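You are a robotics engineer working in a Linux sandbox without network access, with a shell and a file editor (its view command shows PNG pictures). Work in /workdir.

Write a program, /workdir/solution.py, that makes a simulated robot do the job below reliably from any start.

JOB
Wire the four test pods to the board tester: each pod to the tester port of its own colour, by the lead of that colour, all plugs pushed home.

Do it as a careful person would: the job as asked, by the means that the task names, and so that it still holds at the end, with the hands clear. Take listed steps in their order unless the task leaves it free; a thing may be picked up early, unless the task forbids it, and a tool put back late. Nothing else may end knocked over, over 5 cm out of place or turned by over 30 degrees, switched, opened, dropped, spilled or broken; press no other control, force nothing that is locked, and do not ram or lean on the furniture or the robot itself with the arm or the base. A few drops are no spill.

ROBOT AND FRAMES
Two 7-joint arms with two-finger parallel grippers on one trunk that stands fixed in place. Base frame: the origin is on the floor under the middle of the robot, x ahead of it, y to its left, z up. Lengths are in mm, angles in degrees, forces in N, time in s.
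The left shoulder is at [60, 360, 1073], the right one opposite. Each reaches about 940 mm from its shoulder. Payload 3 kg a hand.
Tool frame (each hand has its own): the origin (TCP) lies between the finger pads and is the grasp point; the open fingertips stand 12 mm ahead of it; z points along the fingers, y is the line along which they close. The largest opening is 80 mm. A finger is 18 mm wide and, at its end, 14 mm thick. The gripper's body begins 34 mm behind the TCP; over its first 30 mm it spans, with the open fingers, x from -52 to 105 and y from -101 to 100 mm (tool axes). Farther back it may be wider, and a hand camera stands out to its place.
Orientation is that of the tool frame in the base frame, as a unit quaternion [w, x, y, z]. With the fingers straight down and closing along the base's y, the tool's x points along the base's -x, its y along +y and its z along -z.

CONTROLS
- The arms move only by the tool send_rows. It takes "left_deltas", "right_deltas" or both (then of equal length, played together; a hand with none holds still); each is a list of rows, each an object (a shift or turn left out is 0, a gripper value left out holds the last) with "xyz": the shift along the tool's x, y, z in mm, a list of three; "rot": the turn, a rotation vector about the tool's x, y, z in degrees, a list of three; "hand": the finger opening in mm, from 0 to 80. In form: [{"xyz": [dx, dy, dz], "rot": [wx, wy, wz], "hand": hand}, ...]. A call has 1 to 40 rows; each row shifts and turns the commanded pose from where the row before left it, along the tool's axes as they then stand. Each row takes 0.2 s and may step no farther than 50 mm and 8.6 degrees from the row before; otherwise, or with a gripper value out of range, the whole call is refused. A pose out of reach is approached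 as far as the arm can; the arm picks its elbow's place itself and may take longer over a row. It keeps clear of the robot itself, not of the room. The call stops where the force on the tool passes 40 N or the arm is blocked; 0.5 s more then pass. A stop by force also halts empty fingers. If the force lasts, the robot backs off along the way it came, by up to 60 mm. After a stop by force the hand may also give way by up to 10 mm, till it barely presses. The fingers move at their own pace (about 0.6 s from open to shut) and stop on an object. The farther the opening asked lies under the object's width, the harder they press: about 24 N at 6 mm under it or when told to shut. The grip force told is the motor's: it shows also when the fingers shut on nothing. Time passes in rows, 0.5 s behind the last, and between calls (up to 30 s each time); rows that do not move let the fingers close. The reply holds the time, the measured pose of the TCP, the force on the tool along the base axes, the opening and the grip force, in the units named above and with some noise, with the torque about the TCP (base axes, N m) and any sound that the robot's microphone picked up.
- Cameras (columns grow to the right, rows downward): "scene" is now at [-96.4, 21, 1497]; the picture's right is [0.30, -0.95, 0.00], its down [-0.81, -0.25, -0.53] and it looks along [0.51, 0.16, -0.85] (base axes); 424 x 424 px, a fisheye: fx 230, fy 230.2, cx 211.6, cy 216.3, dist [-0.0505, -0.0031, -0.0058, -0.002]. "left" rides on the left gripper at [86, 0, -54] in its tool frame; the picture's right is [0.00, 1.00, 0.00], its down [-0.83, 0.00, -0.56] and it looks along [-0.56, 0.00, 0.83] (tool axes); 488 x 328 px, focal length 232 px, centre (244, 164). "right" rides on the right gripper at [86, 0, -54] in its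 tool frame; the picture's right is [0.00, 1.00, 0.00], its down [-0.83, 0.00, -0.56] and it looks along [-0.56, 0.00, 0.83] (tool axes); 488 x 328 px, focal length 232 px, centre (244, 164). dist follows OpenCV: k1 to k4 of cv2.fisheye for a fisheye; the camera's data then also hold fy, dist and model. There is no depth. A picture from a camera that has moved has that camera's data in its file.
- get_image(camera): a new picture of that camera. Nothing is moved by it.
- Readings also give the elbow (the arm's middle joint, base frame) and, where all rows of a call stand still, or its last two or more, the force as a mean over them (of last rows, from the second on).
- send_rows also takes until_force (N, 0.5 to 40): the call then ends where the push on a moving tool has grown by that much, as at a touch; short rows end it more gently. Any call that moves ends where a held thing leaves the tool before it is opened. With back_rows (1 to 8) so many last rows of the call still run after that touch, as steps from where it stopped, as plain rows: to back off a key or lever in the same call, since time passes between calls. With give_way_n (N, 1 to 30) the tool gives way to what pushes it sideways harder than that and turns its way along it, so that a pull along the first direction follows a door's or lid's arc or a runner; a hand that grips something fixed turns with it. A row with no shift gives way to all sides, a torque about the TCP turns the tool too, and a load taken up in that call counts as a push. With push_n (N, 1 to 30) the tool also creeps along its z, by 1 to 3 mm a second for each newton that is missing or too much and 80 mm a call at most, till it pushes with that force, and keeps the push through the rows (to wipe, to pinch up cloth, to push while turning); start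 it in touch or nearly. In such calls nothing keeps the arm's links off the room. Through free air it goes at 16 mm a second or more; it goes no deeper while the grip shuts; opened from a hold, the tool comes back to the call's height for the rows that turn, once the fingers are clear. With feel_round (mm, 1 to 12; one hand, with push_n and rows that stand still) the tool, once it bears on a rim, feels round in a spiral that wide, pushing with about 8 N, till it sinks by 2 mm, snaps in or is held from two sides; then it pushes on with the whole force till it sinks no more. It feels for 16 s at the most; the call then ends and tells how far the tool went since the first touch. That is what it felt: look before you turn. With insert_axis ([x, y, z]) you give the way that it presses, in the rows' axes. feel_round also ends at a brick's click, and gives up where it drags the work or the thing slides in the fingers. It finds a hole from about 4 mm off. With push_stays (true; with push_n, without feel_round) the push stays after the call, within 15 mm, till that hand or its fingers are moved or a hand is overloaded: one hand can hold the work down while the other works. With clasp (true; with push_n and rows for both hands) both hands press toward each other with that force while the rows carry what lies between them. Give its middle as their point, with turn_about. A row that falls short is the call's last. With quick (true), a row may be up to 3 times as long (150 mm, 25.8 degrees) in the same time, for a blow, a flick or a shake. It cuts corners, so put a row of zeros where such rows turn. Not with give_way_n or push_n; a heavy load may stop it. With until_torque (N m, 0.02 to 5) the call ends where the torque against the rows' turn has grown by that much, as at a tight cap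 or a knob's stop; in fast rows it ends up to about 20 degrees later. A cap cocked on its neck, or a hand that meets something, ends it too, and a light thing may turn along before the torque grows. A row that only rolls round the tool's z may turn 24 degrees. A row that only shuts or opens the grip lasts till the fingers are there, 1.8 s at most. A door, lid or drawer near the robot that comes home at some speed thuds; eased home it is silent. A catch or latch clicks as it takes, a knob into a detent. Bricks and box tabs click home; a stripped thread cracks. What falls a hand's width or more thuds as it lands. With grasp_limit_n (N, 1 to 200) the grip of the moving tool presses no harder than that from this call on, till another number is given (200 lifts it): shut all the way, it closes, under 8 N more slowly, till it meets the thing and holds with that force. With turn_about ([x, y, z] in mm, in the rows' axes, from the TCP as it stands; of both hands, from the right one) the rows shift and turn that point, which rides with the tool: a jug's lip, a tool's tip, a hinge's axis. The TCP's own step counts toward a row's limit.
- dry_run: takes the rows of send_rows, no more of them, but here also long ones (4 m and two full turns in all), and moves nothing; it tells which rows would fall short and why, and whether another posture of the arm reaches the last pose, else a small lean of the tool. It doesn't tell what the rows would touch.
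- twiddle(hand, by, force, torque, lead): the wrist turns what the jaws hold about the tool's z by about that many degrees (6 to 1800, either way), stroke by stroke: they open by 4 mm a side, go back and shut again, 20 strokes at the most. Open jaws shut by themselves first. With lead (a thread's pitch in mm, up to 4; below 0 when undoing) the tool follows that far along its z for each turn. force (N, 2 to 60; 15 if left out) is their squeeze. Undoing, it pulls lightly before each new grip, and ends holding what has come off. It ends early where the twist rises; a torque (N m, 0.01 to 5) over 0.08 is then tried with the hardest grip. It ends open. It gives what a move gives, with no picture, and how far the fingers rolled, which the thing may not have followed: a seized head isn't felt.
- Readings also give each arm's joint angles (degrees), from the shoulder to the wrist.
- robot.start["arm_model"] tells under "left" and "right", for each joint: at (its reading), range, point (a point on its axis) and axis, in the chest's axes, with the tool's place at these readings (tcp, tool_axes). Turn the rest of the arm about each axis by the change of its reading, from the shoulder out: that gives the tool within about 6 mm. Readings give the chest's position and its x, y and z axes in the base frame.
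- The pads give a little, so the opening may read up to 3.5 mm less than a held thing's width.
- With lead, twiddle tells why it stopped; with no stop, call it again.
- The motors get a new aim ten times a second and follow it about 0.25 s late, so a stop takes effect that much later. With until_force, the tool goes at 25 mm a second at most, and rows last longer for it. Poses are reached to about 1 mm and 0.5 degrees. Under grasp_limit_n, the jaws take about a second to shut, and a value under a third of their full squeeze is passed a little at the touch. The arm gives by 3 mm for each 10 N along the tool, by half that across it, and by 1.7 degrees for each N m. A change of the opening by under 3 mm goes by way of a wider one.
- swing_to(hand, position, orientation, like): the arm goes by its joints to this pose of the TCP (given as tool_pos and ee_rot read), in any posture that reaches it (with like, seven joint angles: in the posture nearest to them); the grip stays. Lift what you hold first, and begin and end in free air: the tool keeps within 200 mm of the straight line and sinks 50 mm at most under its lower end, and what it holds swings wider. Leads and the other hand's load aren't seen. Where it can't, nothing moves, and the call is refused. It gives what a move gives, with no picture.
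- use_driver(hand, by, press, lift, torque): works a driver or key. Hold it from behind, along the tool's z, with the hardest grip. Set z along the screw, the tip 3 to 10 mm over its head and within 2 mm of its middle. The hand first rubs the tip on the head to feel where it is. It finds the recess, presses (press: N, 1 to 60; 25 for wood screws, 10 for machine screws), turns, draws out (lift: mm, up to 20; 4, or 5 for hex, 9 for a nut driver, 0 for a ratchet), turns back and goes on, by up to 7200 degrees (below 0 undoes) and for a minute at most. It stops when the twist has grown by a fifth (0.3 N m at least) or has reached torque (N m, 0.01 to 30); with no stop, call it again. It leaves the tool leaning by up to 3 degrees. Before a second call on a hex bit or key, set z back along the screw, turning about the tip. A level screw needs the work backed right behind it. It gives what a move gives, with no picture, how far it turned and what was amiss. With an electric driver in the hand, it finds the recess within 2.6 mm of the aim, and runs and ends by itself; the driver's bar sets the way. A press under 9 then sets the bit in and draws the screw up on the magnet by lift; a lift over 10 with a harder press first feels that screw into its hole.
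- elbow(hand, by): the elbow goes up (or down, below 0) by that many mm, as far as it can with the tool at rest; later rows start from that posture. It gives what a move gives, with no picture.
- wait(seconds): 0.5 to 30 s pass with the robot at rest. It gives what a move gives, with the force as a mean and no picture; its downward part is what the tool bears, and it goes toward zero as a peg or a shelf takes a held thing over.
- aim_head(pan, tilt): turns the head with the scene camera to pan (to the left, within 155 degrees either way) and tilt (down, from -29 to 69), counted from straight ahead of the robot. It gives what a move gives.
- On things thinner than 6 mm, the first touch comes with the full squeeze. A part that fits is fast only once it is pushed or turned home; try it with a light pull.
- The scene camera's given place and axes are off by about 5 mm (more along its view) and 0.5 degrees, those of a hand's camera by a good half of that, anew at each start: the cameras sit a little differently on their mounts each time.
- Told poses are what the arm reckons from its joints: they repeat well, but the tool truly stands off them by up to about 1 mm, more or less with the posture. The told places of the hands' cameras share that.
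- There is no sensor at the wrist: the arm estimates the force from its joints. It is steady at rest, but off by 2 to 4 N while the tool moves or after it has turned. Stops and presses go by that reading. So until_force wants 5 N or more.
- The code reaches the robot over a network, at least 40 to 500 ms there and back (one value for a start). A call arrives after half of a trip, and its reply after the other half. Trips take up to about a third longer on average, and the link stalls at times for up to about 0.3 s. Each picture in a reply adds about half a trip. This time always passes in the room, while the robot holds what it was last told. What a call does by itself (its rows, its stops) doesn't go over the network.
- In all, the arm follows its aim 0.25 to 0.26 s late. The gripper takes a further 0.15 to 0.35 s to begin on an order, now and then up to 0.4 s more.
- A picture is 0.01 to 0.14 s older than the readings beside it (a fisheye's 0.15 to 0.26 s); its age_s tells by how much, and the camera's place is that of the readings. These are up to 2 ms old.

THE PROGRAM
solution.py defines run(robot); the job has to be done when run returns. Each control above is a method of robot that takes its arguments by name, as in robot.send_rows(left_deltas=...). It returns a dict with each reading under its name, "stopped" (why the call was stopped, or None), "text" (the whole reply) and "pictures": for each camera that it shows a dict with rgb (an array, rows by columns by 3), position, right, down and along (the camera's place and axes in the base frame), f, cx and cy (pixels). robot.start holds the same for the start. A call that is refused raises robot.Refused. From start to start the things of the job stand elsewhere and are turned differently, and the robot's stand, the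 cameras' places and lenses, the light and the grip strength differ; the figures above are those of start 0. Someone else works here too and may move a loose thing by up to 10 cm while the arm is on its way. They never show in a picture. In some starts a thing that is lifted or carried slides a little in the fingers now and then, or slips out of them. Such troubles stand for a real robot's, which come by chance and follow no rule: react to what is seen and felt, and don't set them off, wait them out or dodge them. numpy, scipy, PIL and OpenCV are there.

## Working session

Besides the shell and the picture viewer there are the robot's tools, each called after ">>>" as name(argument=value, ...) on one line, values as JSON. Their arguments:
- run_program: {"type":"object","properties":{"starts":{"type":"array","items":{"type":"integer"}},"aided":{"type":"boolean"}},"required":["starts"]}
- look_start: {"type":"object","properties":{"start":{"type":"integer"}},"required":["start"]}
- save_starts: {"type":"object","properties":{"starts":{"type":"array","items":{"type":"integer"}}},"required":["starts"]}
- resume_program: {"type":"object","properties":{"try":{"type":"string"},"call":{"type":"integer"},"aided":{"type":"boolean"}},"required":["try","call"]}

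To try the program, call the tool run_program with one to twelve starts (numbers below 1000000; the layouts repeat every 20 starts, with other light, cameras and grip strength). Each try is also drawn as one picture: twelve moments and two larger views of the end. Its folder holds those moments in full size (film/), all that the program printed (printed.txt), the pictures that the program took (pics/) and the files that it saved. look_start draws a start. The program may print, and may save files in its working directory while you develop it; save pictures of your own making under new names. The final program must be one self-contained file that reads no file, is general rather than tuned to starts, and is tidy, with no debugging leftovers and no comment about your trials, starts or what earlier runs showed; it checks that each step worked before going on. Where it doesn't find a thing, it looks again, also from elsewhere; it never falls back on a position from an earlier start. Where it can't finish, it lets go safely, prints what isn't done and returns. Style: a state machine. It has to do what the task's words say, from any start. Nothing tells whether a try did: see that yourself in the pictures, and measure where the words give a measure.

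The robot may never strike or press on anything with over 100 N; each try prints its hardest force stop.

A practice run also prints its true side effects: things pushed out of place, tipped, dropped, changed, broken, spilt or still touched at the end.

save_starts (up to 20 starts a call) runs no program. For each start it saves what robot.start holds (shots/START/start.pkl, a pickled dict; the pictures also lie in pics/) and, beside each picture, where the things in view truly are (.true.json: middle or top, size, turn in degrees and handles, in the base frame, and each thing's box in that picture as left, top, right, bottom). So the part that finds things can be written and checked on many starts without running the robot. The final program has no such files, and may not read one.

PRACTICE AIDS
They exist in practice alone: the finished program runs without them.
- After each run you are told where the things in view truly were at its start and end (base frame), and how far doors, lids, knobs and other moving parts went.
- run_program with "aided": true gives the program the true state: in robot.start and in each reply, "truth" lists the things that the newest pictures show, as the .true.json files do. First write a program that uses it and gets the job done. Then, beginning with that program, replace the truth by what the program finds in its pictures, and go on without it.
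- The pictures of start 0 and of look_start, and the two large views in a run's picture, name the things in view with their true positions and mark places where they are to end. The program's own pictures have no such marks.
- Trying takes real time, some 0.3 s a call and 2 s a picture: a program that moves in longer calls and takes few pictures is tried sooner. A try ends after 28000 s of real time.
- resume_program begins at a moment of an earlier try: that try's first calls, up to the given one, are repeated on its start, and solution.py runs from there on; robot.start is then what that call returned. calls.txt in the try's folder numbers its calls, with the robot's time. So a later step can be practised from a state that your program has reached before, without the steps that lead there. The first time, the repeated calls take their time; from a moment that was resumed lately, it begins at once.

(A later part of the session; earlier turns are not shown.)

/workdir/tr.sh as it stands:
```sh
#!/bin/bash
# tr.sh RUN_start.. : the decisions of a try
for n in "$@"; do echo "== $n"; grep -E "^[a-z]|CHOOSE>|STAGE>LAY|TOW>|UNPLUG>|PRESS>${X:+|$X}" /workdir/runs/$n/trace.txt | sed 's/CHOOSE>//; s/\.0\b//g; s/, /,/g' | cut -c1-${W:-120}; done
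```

```bash
cd /workdir; cp -r src bak/src_042; ./tr.sh 042_start107 042_start119; ./tr.sh 042_start116 | tail -8; grep -B12 -A3 "has not snapped" runs/042_start116/trace.txt | cut -c1-170; grep seat runs/042_start116/trace.txt | tail -8
```

```text
== 042_start107
GRIP #26 p12 t40 red None [-61.6,-63.2,6.5] [-112,-2,10] (30,0) prep
GRIP #43 p16 t71 yellow 1 [-204.9,-135.7,5] [-84,-1,-1] (50,0) 
GRIP #66 p23 t110 yellow 5 [117.9,-94.8,4.6] [92,-4,2] (30,0) 
GRIP #103 p34 t168 red None [272.9,-102.9,4.6] [63,-5,3] (30,0) towprep
TOW>STAGE #110 p35 t183 
GRIP #122 p38 t199 red None [58.2,-89.6,5.1] [-164,-0,-0] (30,0) prep
GRIP #139 p42 t230 red 3 [279.4,-170.1,4.8] [112,-4,-2] (30,0) 
GRIP #168 p49 t281 red 0 [190.8,-66.1,8.5] [62,-5,90] (30,0) 
STAGE>LAY_FLAT #177 p50 t297 red None [188,-120,5.5] [62,0,0] (30,0) 
GRIP #190 p54 t315 red 0 [183.7,-123.5,5.8] [49,-2,-7] (30,0) 
GRIP #207 p58 t340 red 0 [170,-121.4,7.6] [49,-2,89] (30,0) 
STAGE>LAY_FLAT #216 p59 t354 red None [152,-136,5.5] [48,0,0] (30,0) 
GRIP #229 p63 t372 red 0 [151.8,-132.6,7.5] [43,-1,91] (30,0) 
STAGE>LAY_FLAT #238 p64 t386 red None [140,-144,5.5] [43,0,0] (30,0) 
GRIP #251 p68 t404 red 0 [141,-142.2,6.7] [42,-4,11] (30,0) 
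GRIP #268 p72 t427 red 0 [157,-122.5,7.4] [46,-2,89] (30,0) 
STAGE>LAY_FLAT #277 p73 t441 red None [140,-144,5.5] [45,0,0] (30,0) 
GRIP #290 p77 t459 red 0 [139.8,-140.4,7.7] [39,-2,90] (30,0) 
STAGE>LAY_FLAT #299 p78 t473 red None [152,-136,5.5] [39,0,0] (30,0) 
GRIP #312 p82 t491 blue 2 [-202.5,-96.2,4.3] [-85,-1,-2] (15,0) 
GRIP #329 p86 t515 blue 2 [-196.7,-118,4.3] [-98,-0,0] (50,0) 
GRIP #352 p93 t556 blue 6 [132.2,-54.6,4.5] [78,-3,1] (15,0) 
GRIP #369 p97 t579 blue 6 [104,-140.6,6.1] [39,-7,-1] (0,0) 
GRIP #386 p101 t601 blue 6 [93.5,-148.8,5.9] [30,-6,-1] (30,0) 
GRIP #415 p108 t648 white 4 [-134.6,-189.4,4.9] [-87,-1,4] (50,0) 
GRIP #438 p115 t686 white 7 [195.3,-175.1,4.5] [62,-1,1] (30,0) 
CHECK #460 p119 t724 
PRESS>CHOOSE #480 p124 t749 
CHECK #480 p124 t749 
PRESS>CHOOSE #500 p129 t774 
CHECK #500 p129 t774 
not done: the red pod has no plug
== 042_start119
GRIP #26 p12 t41 blue 2 [-178.9,-47.7,4.9] [-88,-1,-0] (30,0) 
UNPLUG #54 p19 t90 
UNPLUG>TOW #60 p19 t106 
TOW>STAGE #62 p19 t111 
GRIP #77 p22 t131 blue None [109.1,-100.8,8.5] [163,-7,-1] (30,0) prep
GRIP #94 p26 t167 blue 2 [-126.4,-141,7.8] [-60,-0,-11] (50,0) 
GRIP #111 p30 t193 blue 2 [-110.8,-144.1,7.6] [-59,-2,-8] (50,0) 
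GRIP #128 p34 t220 blue 2 [-101.6,-136.9,7.8] [-61,1,-9] (50,0) 
GRIP #153 p42 t259 blue 2 [-98.7,-144.7,7.6] [-62,-1,-8] (50,0) 
GRIP #170 p46 t286 blue 2 [-102,-153.1,6.3] [-79,-3,1] (50,0) 
GRIP #193 p53 t325 blue 6 [172.4,-45.6,5.2] [79,-3,-1] (30,0) 
GRIP #222 p60 t373 yellow None [-128.6,-59.5,4.9] [-99,-2,-1] (15,0) prep
GRIP #239 p64 t399 yellow 5 [154.9,-84.2,4.6] [87,-3,2] (30,180) 
GRIP #256 p68 t426 yellow 1 [-200.5,-58.6,5.8] [-67,-2,-2] (30,0) 
PUSH #285 p75 t471 yellow 5 [83.5,-157.6,5.1] [44,-2,-0]  
PUSH #299 p79 t491 yellow 5 [76.9,-151.3,5.5] [42,-3,-0]  
GRIP #313 p83 t512 yellow 5 [54.2,-131,5.7] [43,-0,4] (30,0) 
GRIP #342 p90 t557 red 3 [105.1,-132.2,5] [68,-4,-2] (30,0) 
GRIP #371 p97 t602 red 0 [-238.3,-83.3,5.3] [-62,-1,-2] (30,0) 
GRIP #400 p104 t647 white 4 [-141.5,-189.4,5.3] [-77,-1,2] (50,0) 
GRIP #423 p111 t684 white 7 [195.8,-159.9,4.2] [34,-1,2] (30,0) 
CHECK #445 p115 t720 
GRIP #215 p60 t331 red 3 [159.8,-170,4.4] [83,-2,-2] (30,0) 
insert: the red plug has not snapped in
GRIP #255 p68 t401 red 3 [90.8,-168.6,5.5] [29,-1,-4] (30,0) 
GRIP #284 p75 t444 red 0 [-202.8,-130.3,4.1] [-39,-1,-3] (30,0) 
GRIP #313 p82 t486 white 4 [-100.5,-165.6,4.5] [-87,-0,-0] (50,0) 
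GRIP #336 p89 t522 white 7 [235,-124.2,5.3] [48,-0,2] (30,0) 
CHECK #358 p93 t558 
finish: 80.1 is not a number from 0 to 80
TILT>CARRY #226 p61 t349 
   held p62 [0.58] tcp in plug [-5.9, 0.8, 10.8] lean 50.2 w 16.5 err[1.2, -0.7, 0.3] tilt 90
   held p63 [0.5] tcp in plug [-7.3, 1.1, 10.8] lean 49.9 w 16.0 err[-2.0, 0.1, 5.0] tilt 20
   aside -0.27
CARRY>INSERT #230 p63 t357 
   held p64 [0.52] tcp in plug [-10.6, 1.0, 10.9] lean 49.5 w 16.0 err[1.4, 0.1, 4.9] tilt 19
   #233 ['until_force'] at [-15.9, -1.6, 57.7] off [0.1, 0.5, -0.3] F [-1.0, -2.0, 1.0] w 16.0  
   #234 ['push_n', 'feel_round', 'insert_axis'] at [-15.2, -1.4, 44.2] off  F [1.0, -3.0, 1.0] w 16.0  stopped in row 2 (right hand): sank
INSERT>INSERT #235 p64 t370 
   held p65 [0.38] tcp in plug [-3.4, 1.2, 11.2] lean 49.4 w 16.0 err[1.7, 0.2, 4.1] tilt 16
   #238 ['until_force'] at [-15.4, -2.4, 50.4] off [-0.0, 0.6, 0.2] F [1.0, 2.0, 0.0] w 16.0  
   #239 ['push_n', 'feel_round', 'insert_axis'] at [-15.5, -2.9, 43.2] off  F [1.0, -3.0, -1.0] w 16.0  stopped in row 2 (right hand): sank
insert: the red plug has not snapped in
INSERT>RECOVER #240 p65 t379 
RECOVER>STAGE #243 p65 t384 
   #246 ['until_force'] at [88.5, -173.5, 21.2] off [1.2, 0.8, 5.6] F [-0.0, 1.0, 2.0] w 16.0  stopped in row 4 TOUCH
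   seat red -190.0 score 0.49 up -0.7 off [-0.3, 0.0] tilt [-0.0, -1.0] [(0, 797.0)]
   seat yellow -132.0 score 0.46 up -0.6 off [-0.5, -0.1] tilt [-0.8, -1.0] [(0, 797.0)]
   seat blue -48.0 score 0.43 up -0.4 off [-0.7, -0.3] tilt [0.7, 0.2] [(1, 803.0)]
   seat red -16.0 score 0.42 up 0.0 off [-1.0, -0.2] tilt [2.0, 0.1] [(3, 804.0)]
   seat white 16.0 score 0.47 up -0.9 off [-0.3, 0.1] tilt [-0.6, 0.6] [(0, 802.0)]
   seat yellow 48.0 score 0.44 up 0.3 off [1.1, -0.6] tilt [-4.6, -0.7] [(4, 804.0)]
   seat blue 132.0 score 0.47 up -0.6 off [0.0, -0.1] tilt [0.0, -0.9] [(0, 797.0)]
   seat white 190.0 score 0.52 up -0.3 off [-0.4, 0.5] tilt [-0.1, -0.1] []
```

```bash
cd /workdir && wc -l src/*.py hooks.py && cat build.sh && cat src/g_job.py
```

```text
  151 src/a_geom.py
  120 src/b_rig.py
  218 src/c_plug.py
  143 src/d_bench.py
  130 src/e_arm.py
  156 src/f_grips.py
  582 src/g_job.py
   74 hooks.py
 1574 total
#!/bin/bash
cd /workdir; cat src/[a-z]_*.py > solution.py
[ "$1" = final ] || cat hooks.py >> solution.py
python3 -c "import solution" && wc -l solution.py


# ---------------------------------------------------------------- the job

class State(enum.Enum):
    SURVEY = enum.auto()    # find the sockets and calibrate the camera on them
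    CHOOSE = enum.auto()    # look at the bench, pick a plug and a way to get at it
    PUSH = enum.auto()      # push a plug to where it can be taken
    GRIP = enum.auto()      # take a lying plug
    STAGE = enum.auto()     # put it down where the hand has room
    TILT = enum.auto()      # lower the hand round it
    LAY_FLAT = enum.auto()  # roll over a plug that stands on its narrow side
    CARRY = enum.auto()     # turn it upright and bring it over its socket
    INSERT = enum.auto()    # push it home
    RELEASE = enum.auto()   # let go and back away
    UNPLUG = enum.auto()    # take a seated plug out again
    TOW = enum.auto()       # pull a lead's stray end into the open
    RECOVER = enum.auto()   # get clear after a setback
    CHECK = enum.auto()     # look at all seated plugs
    PRESS = enum.auto()     # set one straight and press it home
    FINISH = enum.auto()
    DONE = enum.auto()


@dataclass
class Task:
    """The plug in work. Without a socket it is only to be moved."""
    colour: str
    plug: Pose
    tether: tuple           # where the other end is or will be, with the least and greatest distance
    socket: int = None
    wired: set = None       # the sockets that will be filled when it is next taken
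    depth: float = CLEAR_OF_RIG
    across: str = None      # the lead that it is to be lifted over
    tow: bool = False
    grip: Grip = None
    push: tuple = None
    held: Pose = None
    aside: float = 0.0
    misses: int = 0
    setting_down: bool = False


LEFT_PARK = np.array([330.0, 560.0, 1130.0])
LOOKOUTS = ((400, 100, 1180), (370, -100, 1180), (500, 0, 1230), (420, 250, 1200), (500, -250, 1200))
# Views: the camera's place in the rig's frame, its side's heading and the fingers' lean.
RIG_VIEWS = (((160, -110, 205), -Y, 10), ((0, -110, 205), -Y, 10), ((-160, -110, 205), -Y, 10),
             ((-120, -40, 225), -X, 25), ((20, -40, 225), -X, 25), ((0, -190, 150), -Y, -25),
             ((-20, -40, 225), X, 25), ((120, -40, 225), X, 25))
BENCH_VIEWS = tuple(((x, -150, 240), -Y, 14) for x in (-170, 0, 170))
OTHER_BENCH_VIEWS = tuple(((x, -185, 190), -Y, 14) for x in (-220, -90, 90, 250))
SOCKET_VIEWS = tuple(((x, -165, 110), -Y, -25) for x in (-170, -85, 0, 85, 170))
# How far a fit may stray from its guess: along, then about the plug's axes.
NEARBY = (5.0, 5.0, 2.0, 6.0, 6.0, 15.0)
IN_HAND = (5.0, 2.0, 1.0, 1.5, 2.0, 3.0)
IN_SOCKET = (2.0, 3.0, 3.0, 3.0, 8.0, 10.0)
# The fingertips' way across and up from the top of a plug that they roll over.
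ROLLING = ((0.0, -2.5), (6.0, -2.0), (13.0, -3.5), (23.0, -8.5), (23.0, 0.0))
TRAVEL_HEIGHT = 160.0
# The most setbacks, tasks and preparing moves that a lead may take, and presses for a plug.
MOST_SETBACKS, MOST_TASKS, MOST_MOVES, MOST_PRESSES = 10, 16, 4, 3


class Job:
    def __init__(self, robot):
        self.robot, self.arm = robot, Arm(robot)
        self.rig = self.colours = self.plan = self.task = self.lead = None
        self.seated, self.crossings, self.tried = set(), [], []
        self.loose, self.routes, self.strays, self.doubtful = {}, {}, {}, {}
        self.setbacks, self.tasks_begun, self.postponed = Counter(), Counter(), Counter()
        self.moves, self.rolls, self.presses = Counter(), Counter(), Counter()

    def step(self, state):
        try:
            return getattr(self, state.name.lower())()
        except (Setback, self.robot.Refused) as setback:
            print(f"{state.name.lower()}: {setback}")
            self.setbacks[self.lead] += 1
            if state is State.FINISH:
                return State.DONE
            return State.RECOVER if self.colours and self.setbacks[self.lead] < 2 * MOST_SETBACKS else State.FINISH

    # ---- what is known

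    @property
    def bench(self):
        return self.rig.p[2]

    @property
    def front(self):
        return -self.rig.R[:, 1]

    def depth_of(self, point):
        return self.rig.to_local(point)[1]

    def socket_place(self, socket):
        return self.rig.to_world(SOCKETS[socket])

    def sockets(self, colour):
        return [socket for socket, name in enumerate(self.colours) if name == colour]

    def empty_sockets(self, colour):
        return [socket for socket in self.sockets(colour) if socket not in self.seated]

    def lacks_plug(self, colour):
        return len(self.loose[colour]) < len(self.empty_sockets(colour))

    def anchor(self, colour):
        """A socket that the lead is already plugged into, or None."""
        return min(self.seated.intersection(self.sockets(colour)), default=None)

    def room(self, beside, wired=None):
        """The room among the loose leads but those of the colours `beside`, now or once the sockets `wired` are filled."""
        filled = [sorted((wired or self.seated).intersection(self.sockets(colour))) for colour in COLOURS]
        return Room(self.rig, filled, [plug for colour, plugs in self.loose.items() if colour not in beside for plug in plugs])

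    def lose(self, socket):
        """Notes that a plug has come out of its socket."""
        print(f"a {self.colours[socket]} plug has come out")
        self.seated.remove(socket)
        self.strays[self.colours[socket]] = self.socket_place(socket)

    def holding(self, width):
        return abs(self.arm.opening - width) < 1.5

    # ---- looking

    def view_from(self, place, heading, lean):
        return self.arm.look_from(self.rig.to_world(place), self.rig.R @ leaning(heading, lean))

    def views_from(self, row):
        """Pictures from a row of places, beginning at its nearer end."""
        return [self.view_from(*view) for view in (row[::-1] if self.rig.to_local(self.arm.aim.p)[0] > 0 else row)]

    def scan(self, leads):
        """Finds the loose plugs, looking from elsewhere if any of these leads lacks one, and how the leads lie."""
        views, self.loose = [], {colour: [] for colour in COLOURS}
        for row in (BENCH_VIEWS, OTHER_BENCH_VIEWS):
            views += self.views_from(row)
            self.plan = Plan(views, self.rig, 5.0)
            for colour in filter(self.lacks_plug, COLOURS):
                plugs = find_plugs(views[-len(row):], self.plan, colour, self.bench, len(self.empty_sockets(colour)))
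                plugs.sort(key=lambda plug: self.rig.to_local(plug.p)[0])
                self.loose[colour] = max(self.loose[colour], plugs, key=len)
            if not any(map(self.lacks_plug, leads)):
                break
        self.routes = {colour: self.plan.route(colour, plugs) for colour, plugs in self.loose.items() if len(plugs) == 2}
        self.crossings = self.plan.crossings(self.routes)

    def watch(self):
        """Looks at the lying plug from where the hand is and updates its pose."""
        self.task.plug, score = refit([self.arm.look()], self.task.plug, self.task.colour, NEARBY, (0.0, -4.0, 4.0))
        if score < 0.3:
            raise Setback(f"the {self.task.colour} plug is not where it was")

    def check_grip(self):
        """Looks at the plug between the fingers and updates how it sits there."""
        task, view = self.task, self.arm.look()
        plug, score = refit([view], view.tool @ task.held, task.colour, IN_HAND, (0.0, -4.0, 4.0, 8.0))
        task.held = squared(view.tool.inverse() @ plug)
        if score < 0.25 or not self.holding(PLUG_WIDTH) or not -15.0 < task.held.inverse().p[0] < -1.0:
            raise Setback(f"the {self.task.colour} plug has slipped")
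        return view

    def sight(self, view):
        """Notes how far along the row the socket shows beside its reckoned place."""
        place = self.socket_place(self.task.socket)
        slot = find_slot(view, place, self.rig.R, 4.0)
        self.task.aside = 0.0 if slot is None else (view.on_plane(slot, place[2]) - place) @ self.rig.R[:, 0]

    # ---- planning

    def sequence(self, leads):
        """The lead in work goes first, else the one next to the rig; but those that lie on it go before it."""
        def rank(colour):
            depth = sum(self.depth_of(plug.p) for plug in self.loose[colour])
            return self.postponed[colour], self.anchor(colour) is None, colour != self.lead, -depth

        leads = sorted(leads, key=rank)
        pile = leads[:1]
        while True:
            above = [colour for colour in leads if colour not in pile and self.postponed[colour] <= self.postponed[pile[0]]
                     and any((crossing.upper, crossing.lower) == (colour, pile[0]) for crossing in self.crossings)]
            if not above:
                return pile + [colour for colour in leads if colour not in pile]
            pile.insert(0, above[0])

    def pairings(self, colour):
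        """For a loose lead: the plug that goes first, its socket and the other plug.
        That pairing leads which drags the other plug less."""
        pairings = zip(self.loose[colour], self.sockets(colour), self.loose[colour][::-1])
        return sorted(pairings, key=lambda pairing: apart(pairing[2].p, self.socket_place(pairing[1])))

    def shift(self, colour, plug, other, **options):
        """The task of moving a plug while its lead's other end stays."""
        return Task(colour, plug, (other.p, LEAD - 60.0, LEAD), wired=set(self.seated), depth=NEAR_RIG, **options)

    def untwisting(self, colour):
        """Moves that take other leads off this one."""
        for crossing in self.crossings:
            if crossing.lower == colour:
                pinned = [other.along_lower for other in self.crossings if other.lower == crossing.upper] or [0.5]
                plugs = self.loose[crossing.upper][::-1 if crossing.along_upper > max(pinned) else 1]
                yield self.shift(crossing.upper, *plugs, across=colour)

    def preparations(self, leads):
        """Moves to make before the first of these leads is wired, so that no plug
        is left too near to the socket of its other end, or out of the hand's reach."""
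        _, socket, second = self.pairings(leads[0])[0]
        seat, wired = self.socket_place(socket), self.seated | {socket}
        if apart(second.p, seat) < SLACK - 20.0 or not self.room(leads[:1], wired).frees(second, 4.0):
            yield Task(leads[0], second, (seat, SLACK, TAUT + 10.0), wired=wired, depth=NEAR_RIG)
        wired = self.seated.union(self.sockets(leads[0]))
        for count, colour in enumerate(leads[1:], 2):
            for plug, other in itertools.permutations(self.loose[colour], 2):
                if not self.room(leads[:count], wired).frees(plug, 4.0):
                    yield replace(self.shift(colour, plug, other), wired=wired)

    def tasks(self, leads):
        """What may be done next for the first of these leads, the best first."""
        colour = leads[0]
        plugs, sockets, anchor = self.loose[colour], self.empty_sockets(colour), self.anchor(colour)
        if len(plugs) == 2:
            yield from self.untwisting(colour)
            yield from self.preparations(leads)
            for first, socket, second in self.pairings(colour):
                if self.depth_of(second.p) > NEAR_RIG and not self.room([colour]).frees(second):
                    yield self.shift(colour, first, second, tow=True)
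                yield Task(colour, first, (second.p, LEAD - 70.0, LEAD), socket)
        elif plugs and anchor is not None:
            yield Task(colour, plugs[0], (self.socket_place(anchor), SLACK, TAUT), sockets[0])
        elif plugs:
            end = self.strays.get(colour, plugs[0].to_world(-LEAD * X))
            if self.depth_of(end) > NEAR_RIG:
                end = end + max(0.0, self.depth_of(end)) * self.front
                yield Task(colour, plugs[0], (end, LEAD - 70.0, LEAD), wired=set(self.seated), tow=True)
            yield Task(colour, plugs[0], (end, LEAD - 70.0, LEAD), sockets[int(plugs[0].R[:, 0] @ self.rig.R[:, 0] > 0)])

    def is_new(self, plug, way):
        """Whether this way has not yet been tried twice on the plug as it lies."""
        return sum(way == earlier and apart(plug.p, place) < 8.0 for place, earlier in self.tried) < 2

    def find_grip(self, task):
        room, grips = self.room([task.colour]), ALL_GRIPS
        if task.socket is not None and not on_edge(task.plug):
            grips = [STEEP, Grip(STEEP.lean, opening=NARROW)] + grips
            if self.anchor(task.colour) is None and self.plan.clutter(task.colour, task.plug.to_world(UNDER_FINGERS)) < 0.02:
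                grips.insert(0, LOW)
        for grip in grips:
            tool = grip.on(task.plug, self.bench)
            if (self.is_new(task.plug, grip) and room.admits(tool, grip.opening)
                    and self.arm.reaches(tool.shifted(45.0 * UP), tool)):
                return grip
        return None

    def find_push(self, task, careful):
        """A push that frees the plug; if `careful`, one that leaves the other plugs alone."""
        room, plug = self.room([task.colour] if careful else COLOURS, task.wired), task.plug
        least = 0.0 if task.wired is None else task.tether[1] - 20.0
        for start, way in pushes(plug, self.rig) if self.is_new(plug, None) else ():
            place = drawn(plug.p + way, task.tether[0], task.tether[2] + 10.0)
            end, goal = start.shifted(place - plug.p + 4.5 * unit(way)), Pose(place, plug.R)
            path = [Box(plug.toward(goal, share), BODY).skin(6.0) for share in (0.25, 0.5, 0.75, 1.0)]
            if (self.depth_of(place) > -175.0 and apart(place, task.tether[0]) > least
                    and self.room([task.colour]).admits(start, 0.0) and room.admits(end, 0.0, 0.0)
                    and room.clearance(np.concatenate(path)) > -1.0 and room.frees(goal, 4.5)
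                    and self.arm.reaches(start.shifted(45.0 * UP), start, end)):
                return start, end
        return None

    def find_place(self):
        """A place where the held plug can be put down and has room for its next grip."""
        task, aim = self.task, self.arm.aim
        here = lying(at_height(aim.p, self.bench), turn(UP, task.grip.skew) @ facing(aim))
        room, later = self.room([task.colour]), self.room([task.colour], task.wired)
        fences = [(route, colour == task.across) for colour, route in self.routes.items() if self.lead != task.colour != colour]
        for place in staging_places(here, task.colour, self.plan, task.tether, task.depth, fences):
            goal, sprung = task.grip.on(place, self.bench), place.shifted(-12.0 * self.front)
            if abs(swivel(goal) - swivel(aim)) > 130.0 or room.clearance(Box(place, BODY).skin(6.0)) < 8.0:
                continue
            then = [LOW.on(place, self.bench)] if task.socket is not None else [STEEP.on(p, self.bench) for p in (place, sprung)]
            path = [] if task.setting_down else [aim.toward(goal, share).shifted(22.0 * UP) for share in (0.2, 0.4, 0.7)]
            if (all(later.admits(tool, CAGE, 4.0) for tool in then) and room.admits(goal, CAGE)
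                    and all(room.admits(tool, PLUG_WIDTH, 0.0) for tool in path)
                    and self.arm.reaches(goal.shifted(22.0 * UP), goal, then[0])):
                return place
        raise Setback(f"there is no free place for the {task.colour} plug")

    def home_pose(self):
        """The tool's pose with the held plug pushed home."""
        seat = seated_pose(self.rig, self.task.socket).shifted(self.task.aside * self.rig.R[:, 0])
        return seat @ self.task.held.inverse()

    # ---- moving

    def raised(self, tool, height):
        return Pose(at_height(tool.p, max(tool.p[2], self.bench + height)), tool.R)

    def descend(self, tool):
        """Brings the fingers down beside the plug."""
        self.arm.move(tool.shifted(16.0 * UP))
        if self.arm.touch(tool, 10.0) and self.arm.pose.p[2] > tool.p[2] + 2.5:
            raise Setback("the fingers met something on the way down")

    def back_away(self):
        """Takes the hand out from among the sockets, toward the robot."""
        depth = self.depth_of(self.arm.aim.p)
        if depth > -35.0:
            self.arm.drift(self.arm.aim.shifted((depth + 40.0) * self.front + 3.0 * UP), step=10.0)
            self.arm.drift(self.raised(self.arm.aim.shifted(60.0 * self.front), 95.0), step=25.0)

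    def leave(self):
        """Ends the task with the empty hand high over the bench."""
        self.task = None
        if self.rig.to_local(self.arm.aim.p)[2] < 90.0:
            self.arm.drift(self.raised(self.arm.aim, TRAVEL_HEIGHT - 20.0))
        return State.CHOOSE

    # ---- states

    def survey(self):
        left = tool_pose(self.robot.start, "left")
        self.robot.send_rows(left_deltas=[{"xyz": ((LEFT_PARK - left.p) @ left.R / 10).tolist()}] * 10)
        for place in LOOKOUTS:
            self.rig = find_rig(self.arm.look_from(np.array(place, float), leaning(-X, 5.0)))
            if self.rig is None:
                continue
            views = [self.view_from(*view) for view in RIG_VIEWS]
            self.rig, mount, counts, spread = calibrate(views, self.rig)
            colours, gains = read_colours(views, self.rig)
            if counts.min() >= 2 and spread < 0.4 and colours:
                self.colours, self.arm.mount, self.arm.gains = colours, mount, gains
                return State.CHOOSE
        return State.FINISH

    def choose(self):
        leads = [colour for colour in COLOURS if self.empty_sockets(colour)
                 and self.setbacks[colour] < MOST_SETBACKS and self.tasks_begun[colour] < MOST_TASKS]
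        if not leads:
            self.lead = None
            return State.CHECK
        self.scan([colour for colour in leads if self.anchor(colour) is not None] or leads)
        leads = self.sequence(leads)
        colour = self.lead = leads[0]
        if not self.lacks_plug(colour):
            self.strays.pop(colour, None)
        for careful in (True, False):
            for task in self.tasks(leads):
                if task.wired is not None and (self.moves[task.colour] >= MOST_MOVES or not careful):
                    continue
                task.grip = self.find_grip(task) if careful else None
                if not (task.grip or task.tow or task.across):
                    task.push = self.find_push(task, careful)
                if task.grip or task.push:
                    self.task = task
                    self.tried.append((task.plug.p, task.grip))
                    (self.tasks_begun if task.wired is None else self.moves)[task.colour] += 1
                    return State.GRIP if task.grip else State.PUSH
        for plug in self.loose[colour]:
            if self.depth_of(plug.p) > NEAR_RIG:
                self.strays[colour] = plug.p
        if self.anchor(colour) is not None and (colour in self.strays or self.postponed[colour]):
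            self.tasks_begun[colour] += 1
            return State.UNPLUG
        self.postponed[colour] += 1
        self.setbacks[colour] += 1
        raise Setback(f"no {colour} plug can be had just now")

    def push(self):
        arm, (start, end), planned = self.arm, self.task.push, self.task.plug
        arm.move(self.raised(start, TRAVEL_HEIGHT), start.shifted(35.0 * UP), opening=0.0)
        self.watch()
        shift = (self.task.plug.p - planned.p) * [1, 1, 0]
        self.descend(start.shifted(shift))
        arm.touch(end.shifted(shift), 10.0)
        arm.move(arm.aim.shifted(25.0 * UP + 3.0 * level(start.p - end.p)))
        return self.leave()

    def grip(self):
        task, arm = self.task, self.arm
        tool = task.grip.on(task.plug, self.bench)
        arm.move(self.raised(tool, TRAVEL_HEIGHT), tool.shifted(25.0 * UP), opening=task.grip.opening)
        self.watch()
        self.descend(task.grip.on(task.plug, self.bench))
        arm.grip(0.0)
        if not PLUG_THICKNESS - 1.5 < arm.opening < task.grip.opening - 2.0:
            raise Setback(f"the fingers closed to {arm.opening:.1f} mm, which is no plug")
        task.held = squared(arm.pose.inverse() @ task.plug)
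        if task.grip not in (LOW, STEEP) or on_edge(task.plug) or not self.holding(PLUG_WIDTH):
            task.socket = None
        task.grip = task.grip.straight()
        if task.tow:
            return State.TOW
        return State.CARRY if task.grip == LOW and task.socket is not None else State.STAGE

    def stage(self):
        task, arm = self.task, self.arm
        width = arm.opening
        task.plug = self.find_place()
        goal = task.grip.on(task.plug, self.bench)
        if max(arm.aim.gap(goal)) > 6.0:
            lifted = self.raised(arm.aim, goal.p[2] - self.bench + 22.0)
            arm.move(lifted, self.raised(goal, lifted.p[2] - self.bench), goal.shifted(9.0 * UP), step=25.0)
        arm.touch(goal, 8.0)
        if task.socket is not None:
            return State.TILT
        arm.grip(max(CAGE, width + 8.0))
        task.held = None
        return State.LAY_FLAT if abs(width - PLUG_THICKNESS) < 1.5 else self.leave()

    def tilt(self):
        task, arm = self.task, self.arm
        if not self.holding(PLUG_WIDTH):
            raise Setback(f"the {self.task.colour} plug has slipped")
        arm.grip(0.0, force=2.0)
        arm.move(*(Grip(lean).on(task.plug, self.bench) for lean in np.linspace(STEEP.lean, LOW.lean, 8)[1:]))
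        arm.grip(0.0)
        task.grip, task.held = LOW, squared(arm.pose.inverse() @ task.plug)
        return State.CARRY

    def lay_flat(self):
        """One finger's inner edge bears on the plug and draws it over; the other follows and presses it flat.
        The cable's twist mostly helps toward the robot. If the plug stands up again, the other way is tried."""
        task, arm = self.task, self.arm
        task.plug = lying(at_height(task.plug.p, self.bench), task.plug.R[:, 0], on_edge=True)
        arm.move(arm.aim.shifted(25.0 * UP))
        self.watch()
        if on_edge(task.plug):
            tool = task.grip.on(task.plug, self.bench)
            way = tool.R[:, 1] * np.copysign(1.0, tool.R[:, 1] @ self.front) * (-1) ** self.rolls[task.colour]
            top = tool.shifted((self.bench + 2 * BODY[1] - finger_points(tool, 0.0)[:, 2].min()) * UP - 6.5 * way)
            self.rolls[task.colour] += 1
            arm.grip(12.0)
            arm.move(top.shifted(6.0 * UP), step=10.0)
            arm.move(*(top.shifted(ahead * way + rise * UP) for ahead, rise in ROLLING), step=2.0)
        return self.leave()

    def carry(self):
        arm = self.arm
        self.check_grip()
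        gate = self.home_pose().shifted(50.0 * self.front + 60.0 * UP)
        arm.move(self.raised(arm.aim, 85.0), gate.shifted(45.0 * self.front), gate, step=30.0)
        self.sight(self.check_grip())
        hover = self.home_pose().shifted(25.0 * UP)
        arm.move(hover.shifted(30.0 * self.front + 2.0 * UP), hover, step=15.0)
        return State.INSERT

    def insert(self):
        task, arm = self.task, self.arm
        self.check_grip()
        home = self.home_pose()
        arm.snapped = False
        arm.move(home.shifted(12.0 * UP), step=7.0)
        arm.touch(home.shifted(5.0 * UP), 7.0)
        arm.send([{}] * 2, None, push_n=22.0, feel_round=4.0, insert_axis=(-UP @ arm.aim.R).tolist())
        arm.aim = arm.pose
        if arm.snapped:
            return State.RELEASE
        task.misses += 1
        arm.move(self.raised(arm.aim, home.p[2] - self.bench + 25.0), step=7.0)
        if task.misses > 1:
            raise Setback(f"the {self.task.colour} plug has not snapped in")
        return State.INSERT

    def release(self):
        self.arm.grip(SNUG)
        self.seated.add(self.task.socket)
        self.back_away()
        return self.leave()

    def unplug(self):
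        arm, colour = self.arm, self.lead
        socket = self.anchor(colour)
        seat, grasp = seated_pose(self.rig, socket), LOW.on(ORIGIN, -BODY[2])
        tool = seat @ grasp
        arm.move(tool.shifted(90.0 * self.front + 60.0 * UP), tool.shifted(35.0 * self.front + 2.0 * UP), opening=SNUG - 1.0)
        if arm.touch(tool, 15.0) and arm.pose.gap(tool)[0] > 3.0:
            raise Setback(f"the fingers do not get round the seated {colour} plug")
        arm.grip(0.0)
        self.seated.remove(socket)
        if not self.holding(PLUG_WIDTH):
            raise Setback(f"there is no {colour} plug in its socket")
        self.task = Task(colour, seat, (self.strays.get(colour, seat.p), LEAD - 70.0, LEAD), tow=True,
                         grip=LOW, held=grasp.inverse(), setting_down=True)
        arm.move(arm.aim.shifted(25.0 * UP), step=5.0)
        self.back_away()
        return State.TOW

    def tow(self):
        """Draws the lead toward the robot until its stray end is off the rig."""
        task, arm = self.task, self.arm
        stray, lifted = task.tether[0], self.raised(arm.aim, 130.0)
        way = level(self.front + 0.6 * level(lifted.p - stray))
        arm.move(lifted)
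        arm.drift(Pose(at_height(stray + (LEAD + 65.0) * way, lifted.p[2]), lifted.R), step=20.0)
        if arm.opening < 2.0:
            raise Setback(f"the {task.colour} plug has slipped")
        task.tether, task.setting_down = (drawn(stray, arm.aim.p, LEAD - 25.0), *task.tether[1:]), True
        task.depth = CLEAR_OF_RIG
        self.strays.pop(task.colour, None)
        return State.STAGE

    def recover(self):
        """Puts down what is held, in a free place if that can be done, and gets the hand clear."""
        task, arm = self.task, self.arm
        arm.send([{}] * 3, arm.aim)
        if task is not None and task.held is not None and arm.opening > 2.0:
            self.back_away()
            if not task.setting_down:
                task.socket, task.setting_down = None, True
                return State.STAGE
            spot = np.clip(self.rig.to_local(arm.aim.p), (-220.0, -180.0, 0.0), (300.0, CLEAR_OF_RIG, 200.0))
            arm.drift(Pose(self.rig.to_world(spot), arm.aim.R))
            arm.touch(Pose(at_height(arm.aim.p, self.bench + 15.0), arm.aim.R), 8.0)
        elif task is not None and task.held is not None and self.depth_of(arm.aim.p) > -100.0:
            self.strays[task.colour] = arm.aim.p
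        arm.grip(min(arm.opening + 6.0, 80.0))
        self.back_away()
        return self.leave()

    def check(self):
        if not self.seated:
            return State.FINISH
        self.arm.drift(self.raised(self.arm.aim, 100.0))
        self.arm.grip(80.0)
        views, self.doubtful = self.views_from(SOCKET_VIEWS), {}
        for socket in sorted(self.seated):
            seat = seated_pose(self.rig, socket)
            near = sorted(views, key=lambda view: apart(view.camera.p, seat.p))[:3]
            plug, score = refit(near, seat, self.colours[socket], IN_SOCKET)
            if score > 0.2:
                if angle_between(plug.R[:, 0], -UP) > 5.0 or plug.p[2] > seat.p[2] + 1.5:
                    self.doubtful[socket] = plug
            elif any(find_slot(view, self.socket_place(socket), self.rig.R, 2.0) is not None for view in near):
                self.lose(socket)
                return self.leave()
            elif not self.presses[socket]:
                self.doubtful[socket] = seat
        return State.PRESS if any(self.presses[socket] < MOST_PRESSES for socket in self.doubtful) else State.FINISH

    def press(self):
        """The fingers come round the plug's sleeve, draw it upright and bear on the shoulders."""
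        arm, axes = self.arm, self.rig.R @ leaning(-Y, -50.0)
        for socket, plug in self.doubtful.items():
            if self.presses[socket] >= MOST_PRESSES:
                continue
            self.presses[socket] += 1
            top = edge_at(seated_pose(self.rig, socket).to_world(-BODY[0] * X), axes)
            entry = edge_at(plug.to_world(-(BODY[0] + 4.5) * X), axes)
            arm.move(entry.shifted(45.0 * self.front + 10.0 * UP), opening=22.0)
            arm.move(entry.shifted(20.0 * self.front), entry, step=10.0)
            over = Pose(at_height(top.p, entry.p[2]), axes)
            arm.move(over)
            arm.grip(8.5)
            if not arm.touch(top.shifted(-14.0 * UP), 18.0) or arm.pose.p[2] < top.p[2] - 5.0:
                self.lose(socket)
            arm.move(over, opening=14.0)
            arm.move(over.shifted(45.0 * self.front + 6.0 * UP), step=12.0)
        self.back_away()
        return self.leave()

    def finish(self):
        if self.colours is None:
            print("not done: the tester and its pods were not found, so no lead is plugged in")
            return State.DONE
        for socket, colour in enumerate(self.colours):
            name = f"{colour} {'pod' if abs(SOCKETS[socket, 0]) > 100 else 'port of the tester'}"
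            if socket not in self.seated:
                print(f"not done: the {name} has no plug")
            elif socket in self.doubtful:
                print(f"not done: the plug in the {name} does not look pushed home")
        self.arm.grip(max(CAGE, self.arm.opening))
        self.back_away()
        self.leave()
        self.arm.drift(self.rig @ Pose(np.array([0.0, -160.0, 250.0]), leaning(-Y, 0.0)))
        return State.DONE


def run(robot):
    job, state = Job(robot), State.SURVEY
    while state is not State.DONE:
        state = job.step(state)
```

```bash
cd /workdir && cat src/f_grips.py
```

```text
# ---------------------------------------------------------------- grips and room for the hand

CAGE, NARROW, SNUG = 25.0, 21.5, 19.6
PLUG_WIDTH, PLUG_THICKNESS = 16.1, 10.2
SEATED_AXES = np.stack([-UP, X, -Y], axis=1)
# A loose plug lies well between SLACK and TAUT from the socket of its other end: much nearer,
# the cable's twist turns it over. LEAD is a lead's length between the middles of its plugs.
SLACK, TAUT, LEAD = 215.0, 268.0, 341.0
NEAR_RIG, CLEAR_OF_RIG = -55.0, -120.0

HAND = np.concatenate([Box.between(ORIGIN, low, high).skin(7.0) for low, high in (
    ((-28, -100, -105), (28, 100, -37)), ((-52, -20, -84), (-28, 20, -48)),
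    ((28, -25, -95), (100, 25, -54)), ((-45, -45, -210), (45, 45, -105)))])
FINGER = np.concatenate([Box.between(ORIGIN, low, high).skin(4.0) for low, high in (
    ((-9, 0, -12), (9, 14, 12.3)), ((-11, 4, -24), (11, 21, -12)), ((-12, 8, -37), (12, 26, -24)))])
FINGER_EDGE = np.array([9.0, 0.0, 12.3])


def finger_points(tool, opening):
    finger = FINGER + [0.0, opening / 2, 0.0]
    return tool.to_world(np.concatenate([finger, finger * [1, -1, 1]]))


def edge_at(point, axes):
    """The tool's pose with the fingertips' edge on the camera's side at a point."""
    return Pose(point - axes @ FINGER_EDGE, axes)


def seated_pose(rig, socket):
    return rig @ Pose(SOCKETS[socket] + UP * BODY[0], SEATED_AXES)


def rig_boxes(rig):
    """The plate, the tester, the pods with their boards, and all that stands beyond."""
    spans = [((-PLATE[0], PLATE[1], 0), (PLATE[0], 70, 3.5)), ((-76, -13, 0), (76, 70, 28)),
             ((-900, 150, 0), (900, 600, 200))]
    for x in SOCKETS[abs(SOCKETS[:, 0]) > 100, 0]:
        spans += [((x - 26, -16, 0), (x + 26, 70, 22)), ((x - 26, 16, 0), (x + 26, 70, 32))]
    return [Box.between(rig, low, high) for low, high in spans]


class Room:
    """What the hand must not touch: the bench, the rig, loose plugs, and the seated plugs with
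    the cables that rise from them. `wired` lists the filled sockets of each lead."""

    def __init__(self, rig, wired, loose):
        self.bench = rig.p[2]
        self.boxes = rig_boxes(rig)
        for places in (SOCKETS[sockets] for sockets in wired if sockets):
            self.boxes += [Box.between(rig, place - [9, 7, 0], place + [9, 7, 50]) for place in places]
            self.boxes.append(Box.between(rig, (places[:, 0].min() - 4, 10, 0), (places[:, 0].max() + 4, 55, 150)))
        self.boxes += [Box.between(plug, (-20, -8.5, -5.5), (20, 8.5, 5.5)) for plug in loose]

    def clearance(self, points):
        return min(box.distance(points).min() for box in self.boxes)

    def admits(self, tool, opening, margin=3.0):
        hand = tool.to_world(HAND)
        return (hand[:, 2].min() > self.bench + margin and self.clearance(hand) > margin
                and self.clearance(finger_points(tool, opening)) > margin - 2.5)

    def frees(self, plug, margin=3.0):
        """Whether the hand can take a plug here without much ado."""
        return any(self.admits(grip.on(plug, self.bench), grip.opening, margin) for grip in PLAIN_GRIPS)


@dataclass(frozen=True)
class Grip:
    """How the hand takes a lying plug: the lean of the fingers, and the heading of the
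    camera's side counted from that of the plug's tip."""
    lean: float
    skew: float = 0.0
    opening: float = field(default=CAGE, compare=False)

    def straight(self):
        """This grip once the pads have turned the plug into line."""
        return Grip(self.lean, 180.0 * round(self.skew / 180.0))

    def on(self, plug, bench):
        """The tool's pose, with the fingertips just above the plug's underside."""
        ahead, gap = (np.interp(self.lean, (0.0, 30.0, 50.0), ends) for ends in ((1.5, -2.0, -5.0), (5.0, 3.8, 1.2)))
        heading = turn(UP, self.skew) @ level(plug.R[:, 0])
        axes = leaning(heading, self.lean)
        drop = -finger_points(Pose(np.zeros(3), axes), 0.0)[:, 2].min()
        underside = plug.p[2] - abs(plug.R[2, 1:]) @ BODY[1:]
        return Pose(at_height(plug.p + ahead * heading, max(bench, underside - 1.5) + gap + drop), axes)


# Only LOW leaves room for the camera at the socket. STEEP is turned into it with the plug held;
# the others serve to move a plug.
LOW, STEEP = Grip(50.0), Grip(30.0)
PLAIN_GRIPS = [Grip(lean, skew, opening) for opening in (CAGE, NARROW) for skew in (0, 180) for lean in (30, 15, 0, -15)]
ALL_GRIPS = PLAIN_GRIPS + [Grip(lean, side + skew, CAGE + 0.4 * abs(skew)) for skew in (15, -15, 30, -30)
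                           for side in (0, 180) for lean in (30, 15, 0, -15)]


def squared(held):
    """A plug's pose in the tool's frame once the pads have straightened it."""
    x = unit(held.R[:, 0] * [1, 0, 1])
    return Pose(held.p, np.stack([x, -Y, np.cross(x, -Y)], axis=1))


def on_edge(plug):
    return abs(plug.R[2, 1]) > abs(plug.R[2, 2])


def drawn(point, end, length):
    """Where a loose plug ends up once the other end of its cable is at `end`."""
    return point if apart(point, end) < length else at_height(end + length * level(point - end), point[2])


def pushes(plug, rig):
    """Ways for the shut fingers to push a lying plug, from behind toward the robot or from its
    tip along its length: the tool's pose at the start, and how far the plug is to go."""
    front, axis = -rig.R[:, 1], level(plug.R[:, 0])
    side = np.cross(UP, axis) * np.copysign(1.0, np.cross(UP, axis) @ front)
    place = at_height(plug.p, rig.p[2])
    for length in (25.0, 40.0, 55.0, 70.0, 85.0):
        for share, lean in itertools.product((0.0, 0.5), (-10.0, -25.0, -32.0)) if side @ front > 0.6 else ():
            heading = level(side + share * (front - side))
            behind = 13.0 + 14.0 * np.linalg.norm(heading - side)
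            yield edge_at(place - behind * side + 5.5 * UP, leaning(heading, lean)), length * side
        for lean in (0.0, -12.0) if 30.0 < length < 60.0 else ():
            yield edge_at(place + 41.0 * axis + 8.0 * side + 2.5 * UP, leaning(side, lean)), -length * axis


UNDER_FINGERS = np.array([[x, y, 0.0] for x in range(-14, 11, 4) for y in (-22, -18, -14, -10, 10, 14, 18, 22)])
UNDER_PLUG = np.array([[x, y, 0.0] for x in range(-24, 25, 4) for y in (-8, -4, 0, 4, 8)])


def staging_places(plug, colour, plan, tether, depth, fences):
    """Poses in which the plug might be laid down no nearer to the rig than `depth`, the best first.
    `tether` is a point for the lead's other end, with the least and the greatest distance from it.
    `fences` are the routes of other leads, each with whether it is to be crossed."""
    rig, options = plan.rig, []
    spots = [rig.to_local(plug.p) * [1, 1, 0]] + [[x, y, 0] for x in range(-220, 301, 12) for y in range(-184, -50, 8)]
    spots = np.array([spot for spot in spots if -190 < spot[1] <= depth])
    places, end, least, most = rig.to_world(spots), *tether
    spans = np.linalg.norm((places - end)[:, :2], axis=1)
    costs = (np.linalg.norm((places - plug.p)[:, :2], axis=1) + 1.5 * np.maximum(0.0, -165.0 - spots[:, 1])
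             + 5.0 * np.maximum(0.0, least - spans) + 30.0 * np.maximum(0.0, spans - most))
    for route, crossed in fences:
        costs += 250.0 * (np.isfinite(cuts(plug.p[None], places, route)).sum(axis=1) % 2 != crossed)
    for swing in range(-120, 121, 15):
        heading = turn(UP, swing) @ level(plug.R[:, 0])
        if heading @ rig.R[:, 1] < 0.35:
            bends = np.degrees(np.arccos(np.clip((places - end) @ heading / (spans + 1e-9), -1.0, 1.0)))
            extra = (0.8 + abs(swing) / 100) * abs(swing) + 5.0 * np.maximum(0.0, bends - 25.0)
            options += [(cost, place, heading) for cost, place, span in zip(costs + extra, places, spans) if span < most + 12.0]
    options.sort(key=lambda option: option[0])
    options = [(cost, lying(place, heading)) for cost, place, heading in options[:1000]]
    options.sort(key=lambda option: option[0] + 600.0 * plan.clutter(colour, option[1].to_world(UNDER_FINGERS))
                 + 500.0 * plan.clutter(colour, option[1].to_world(UNDER_PLUG)))
    return [place for _, place in options]
```

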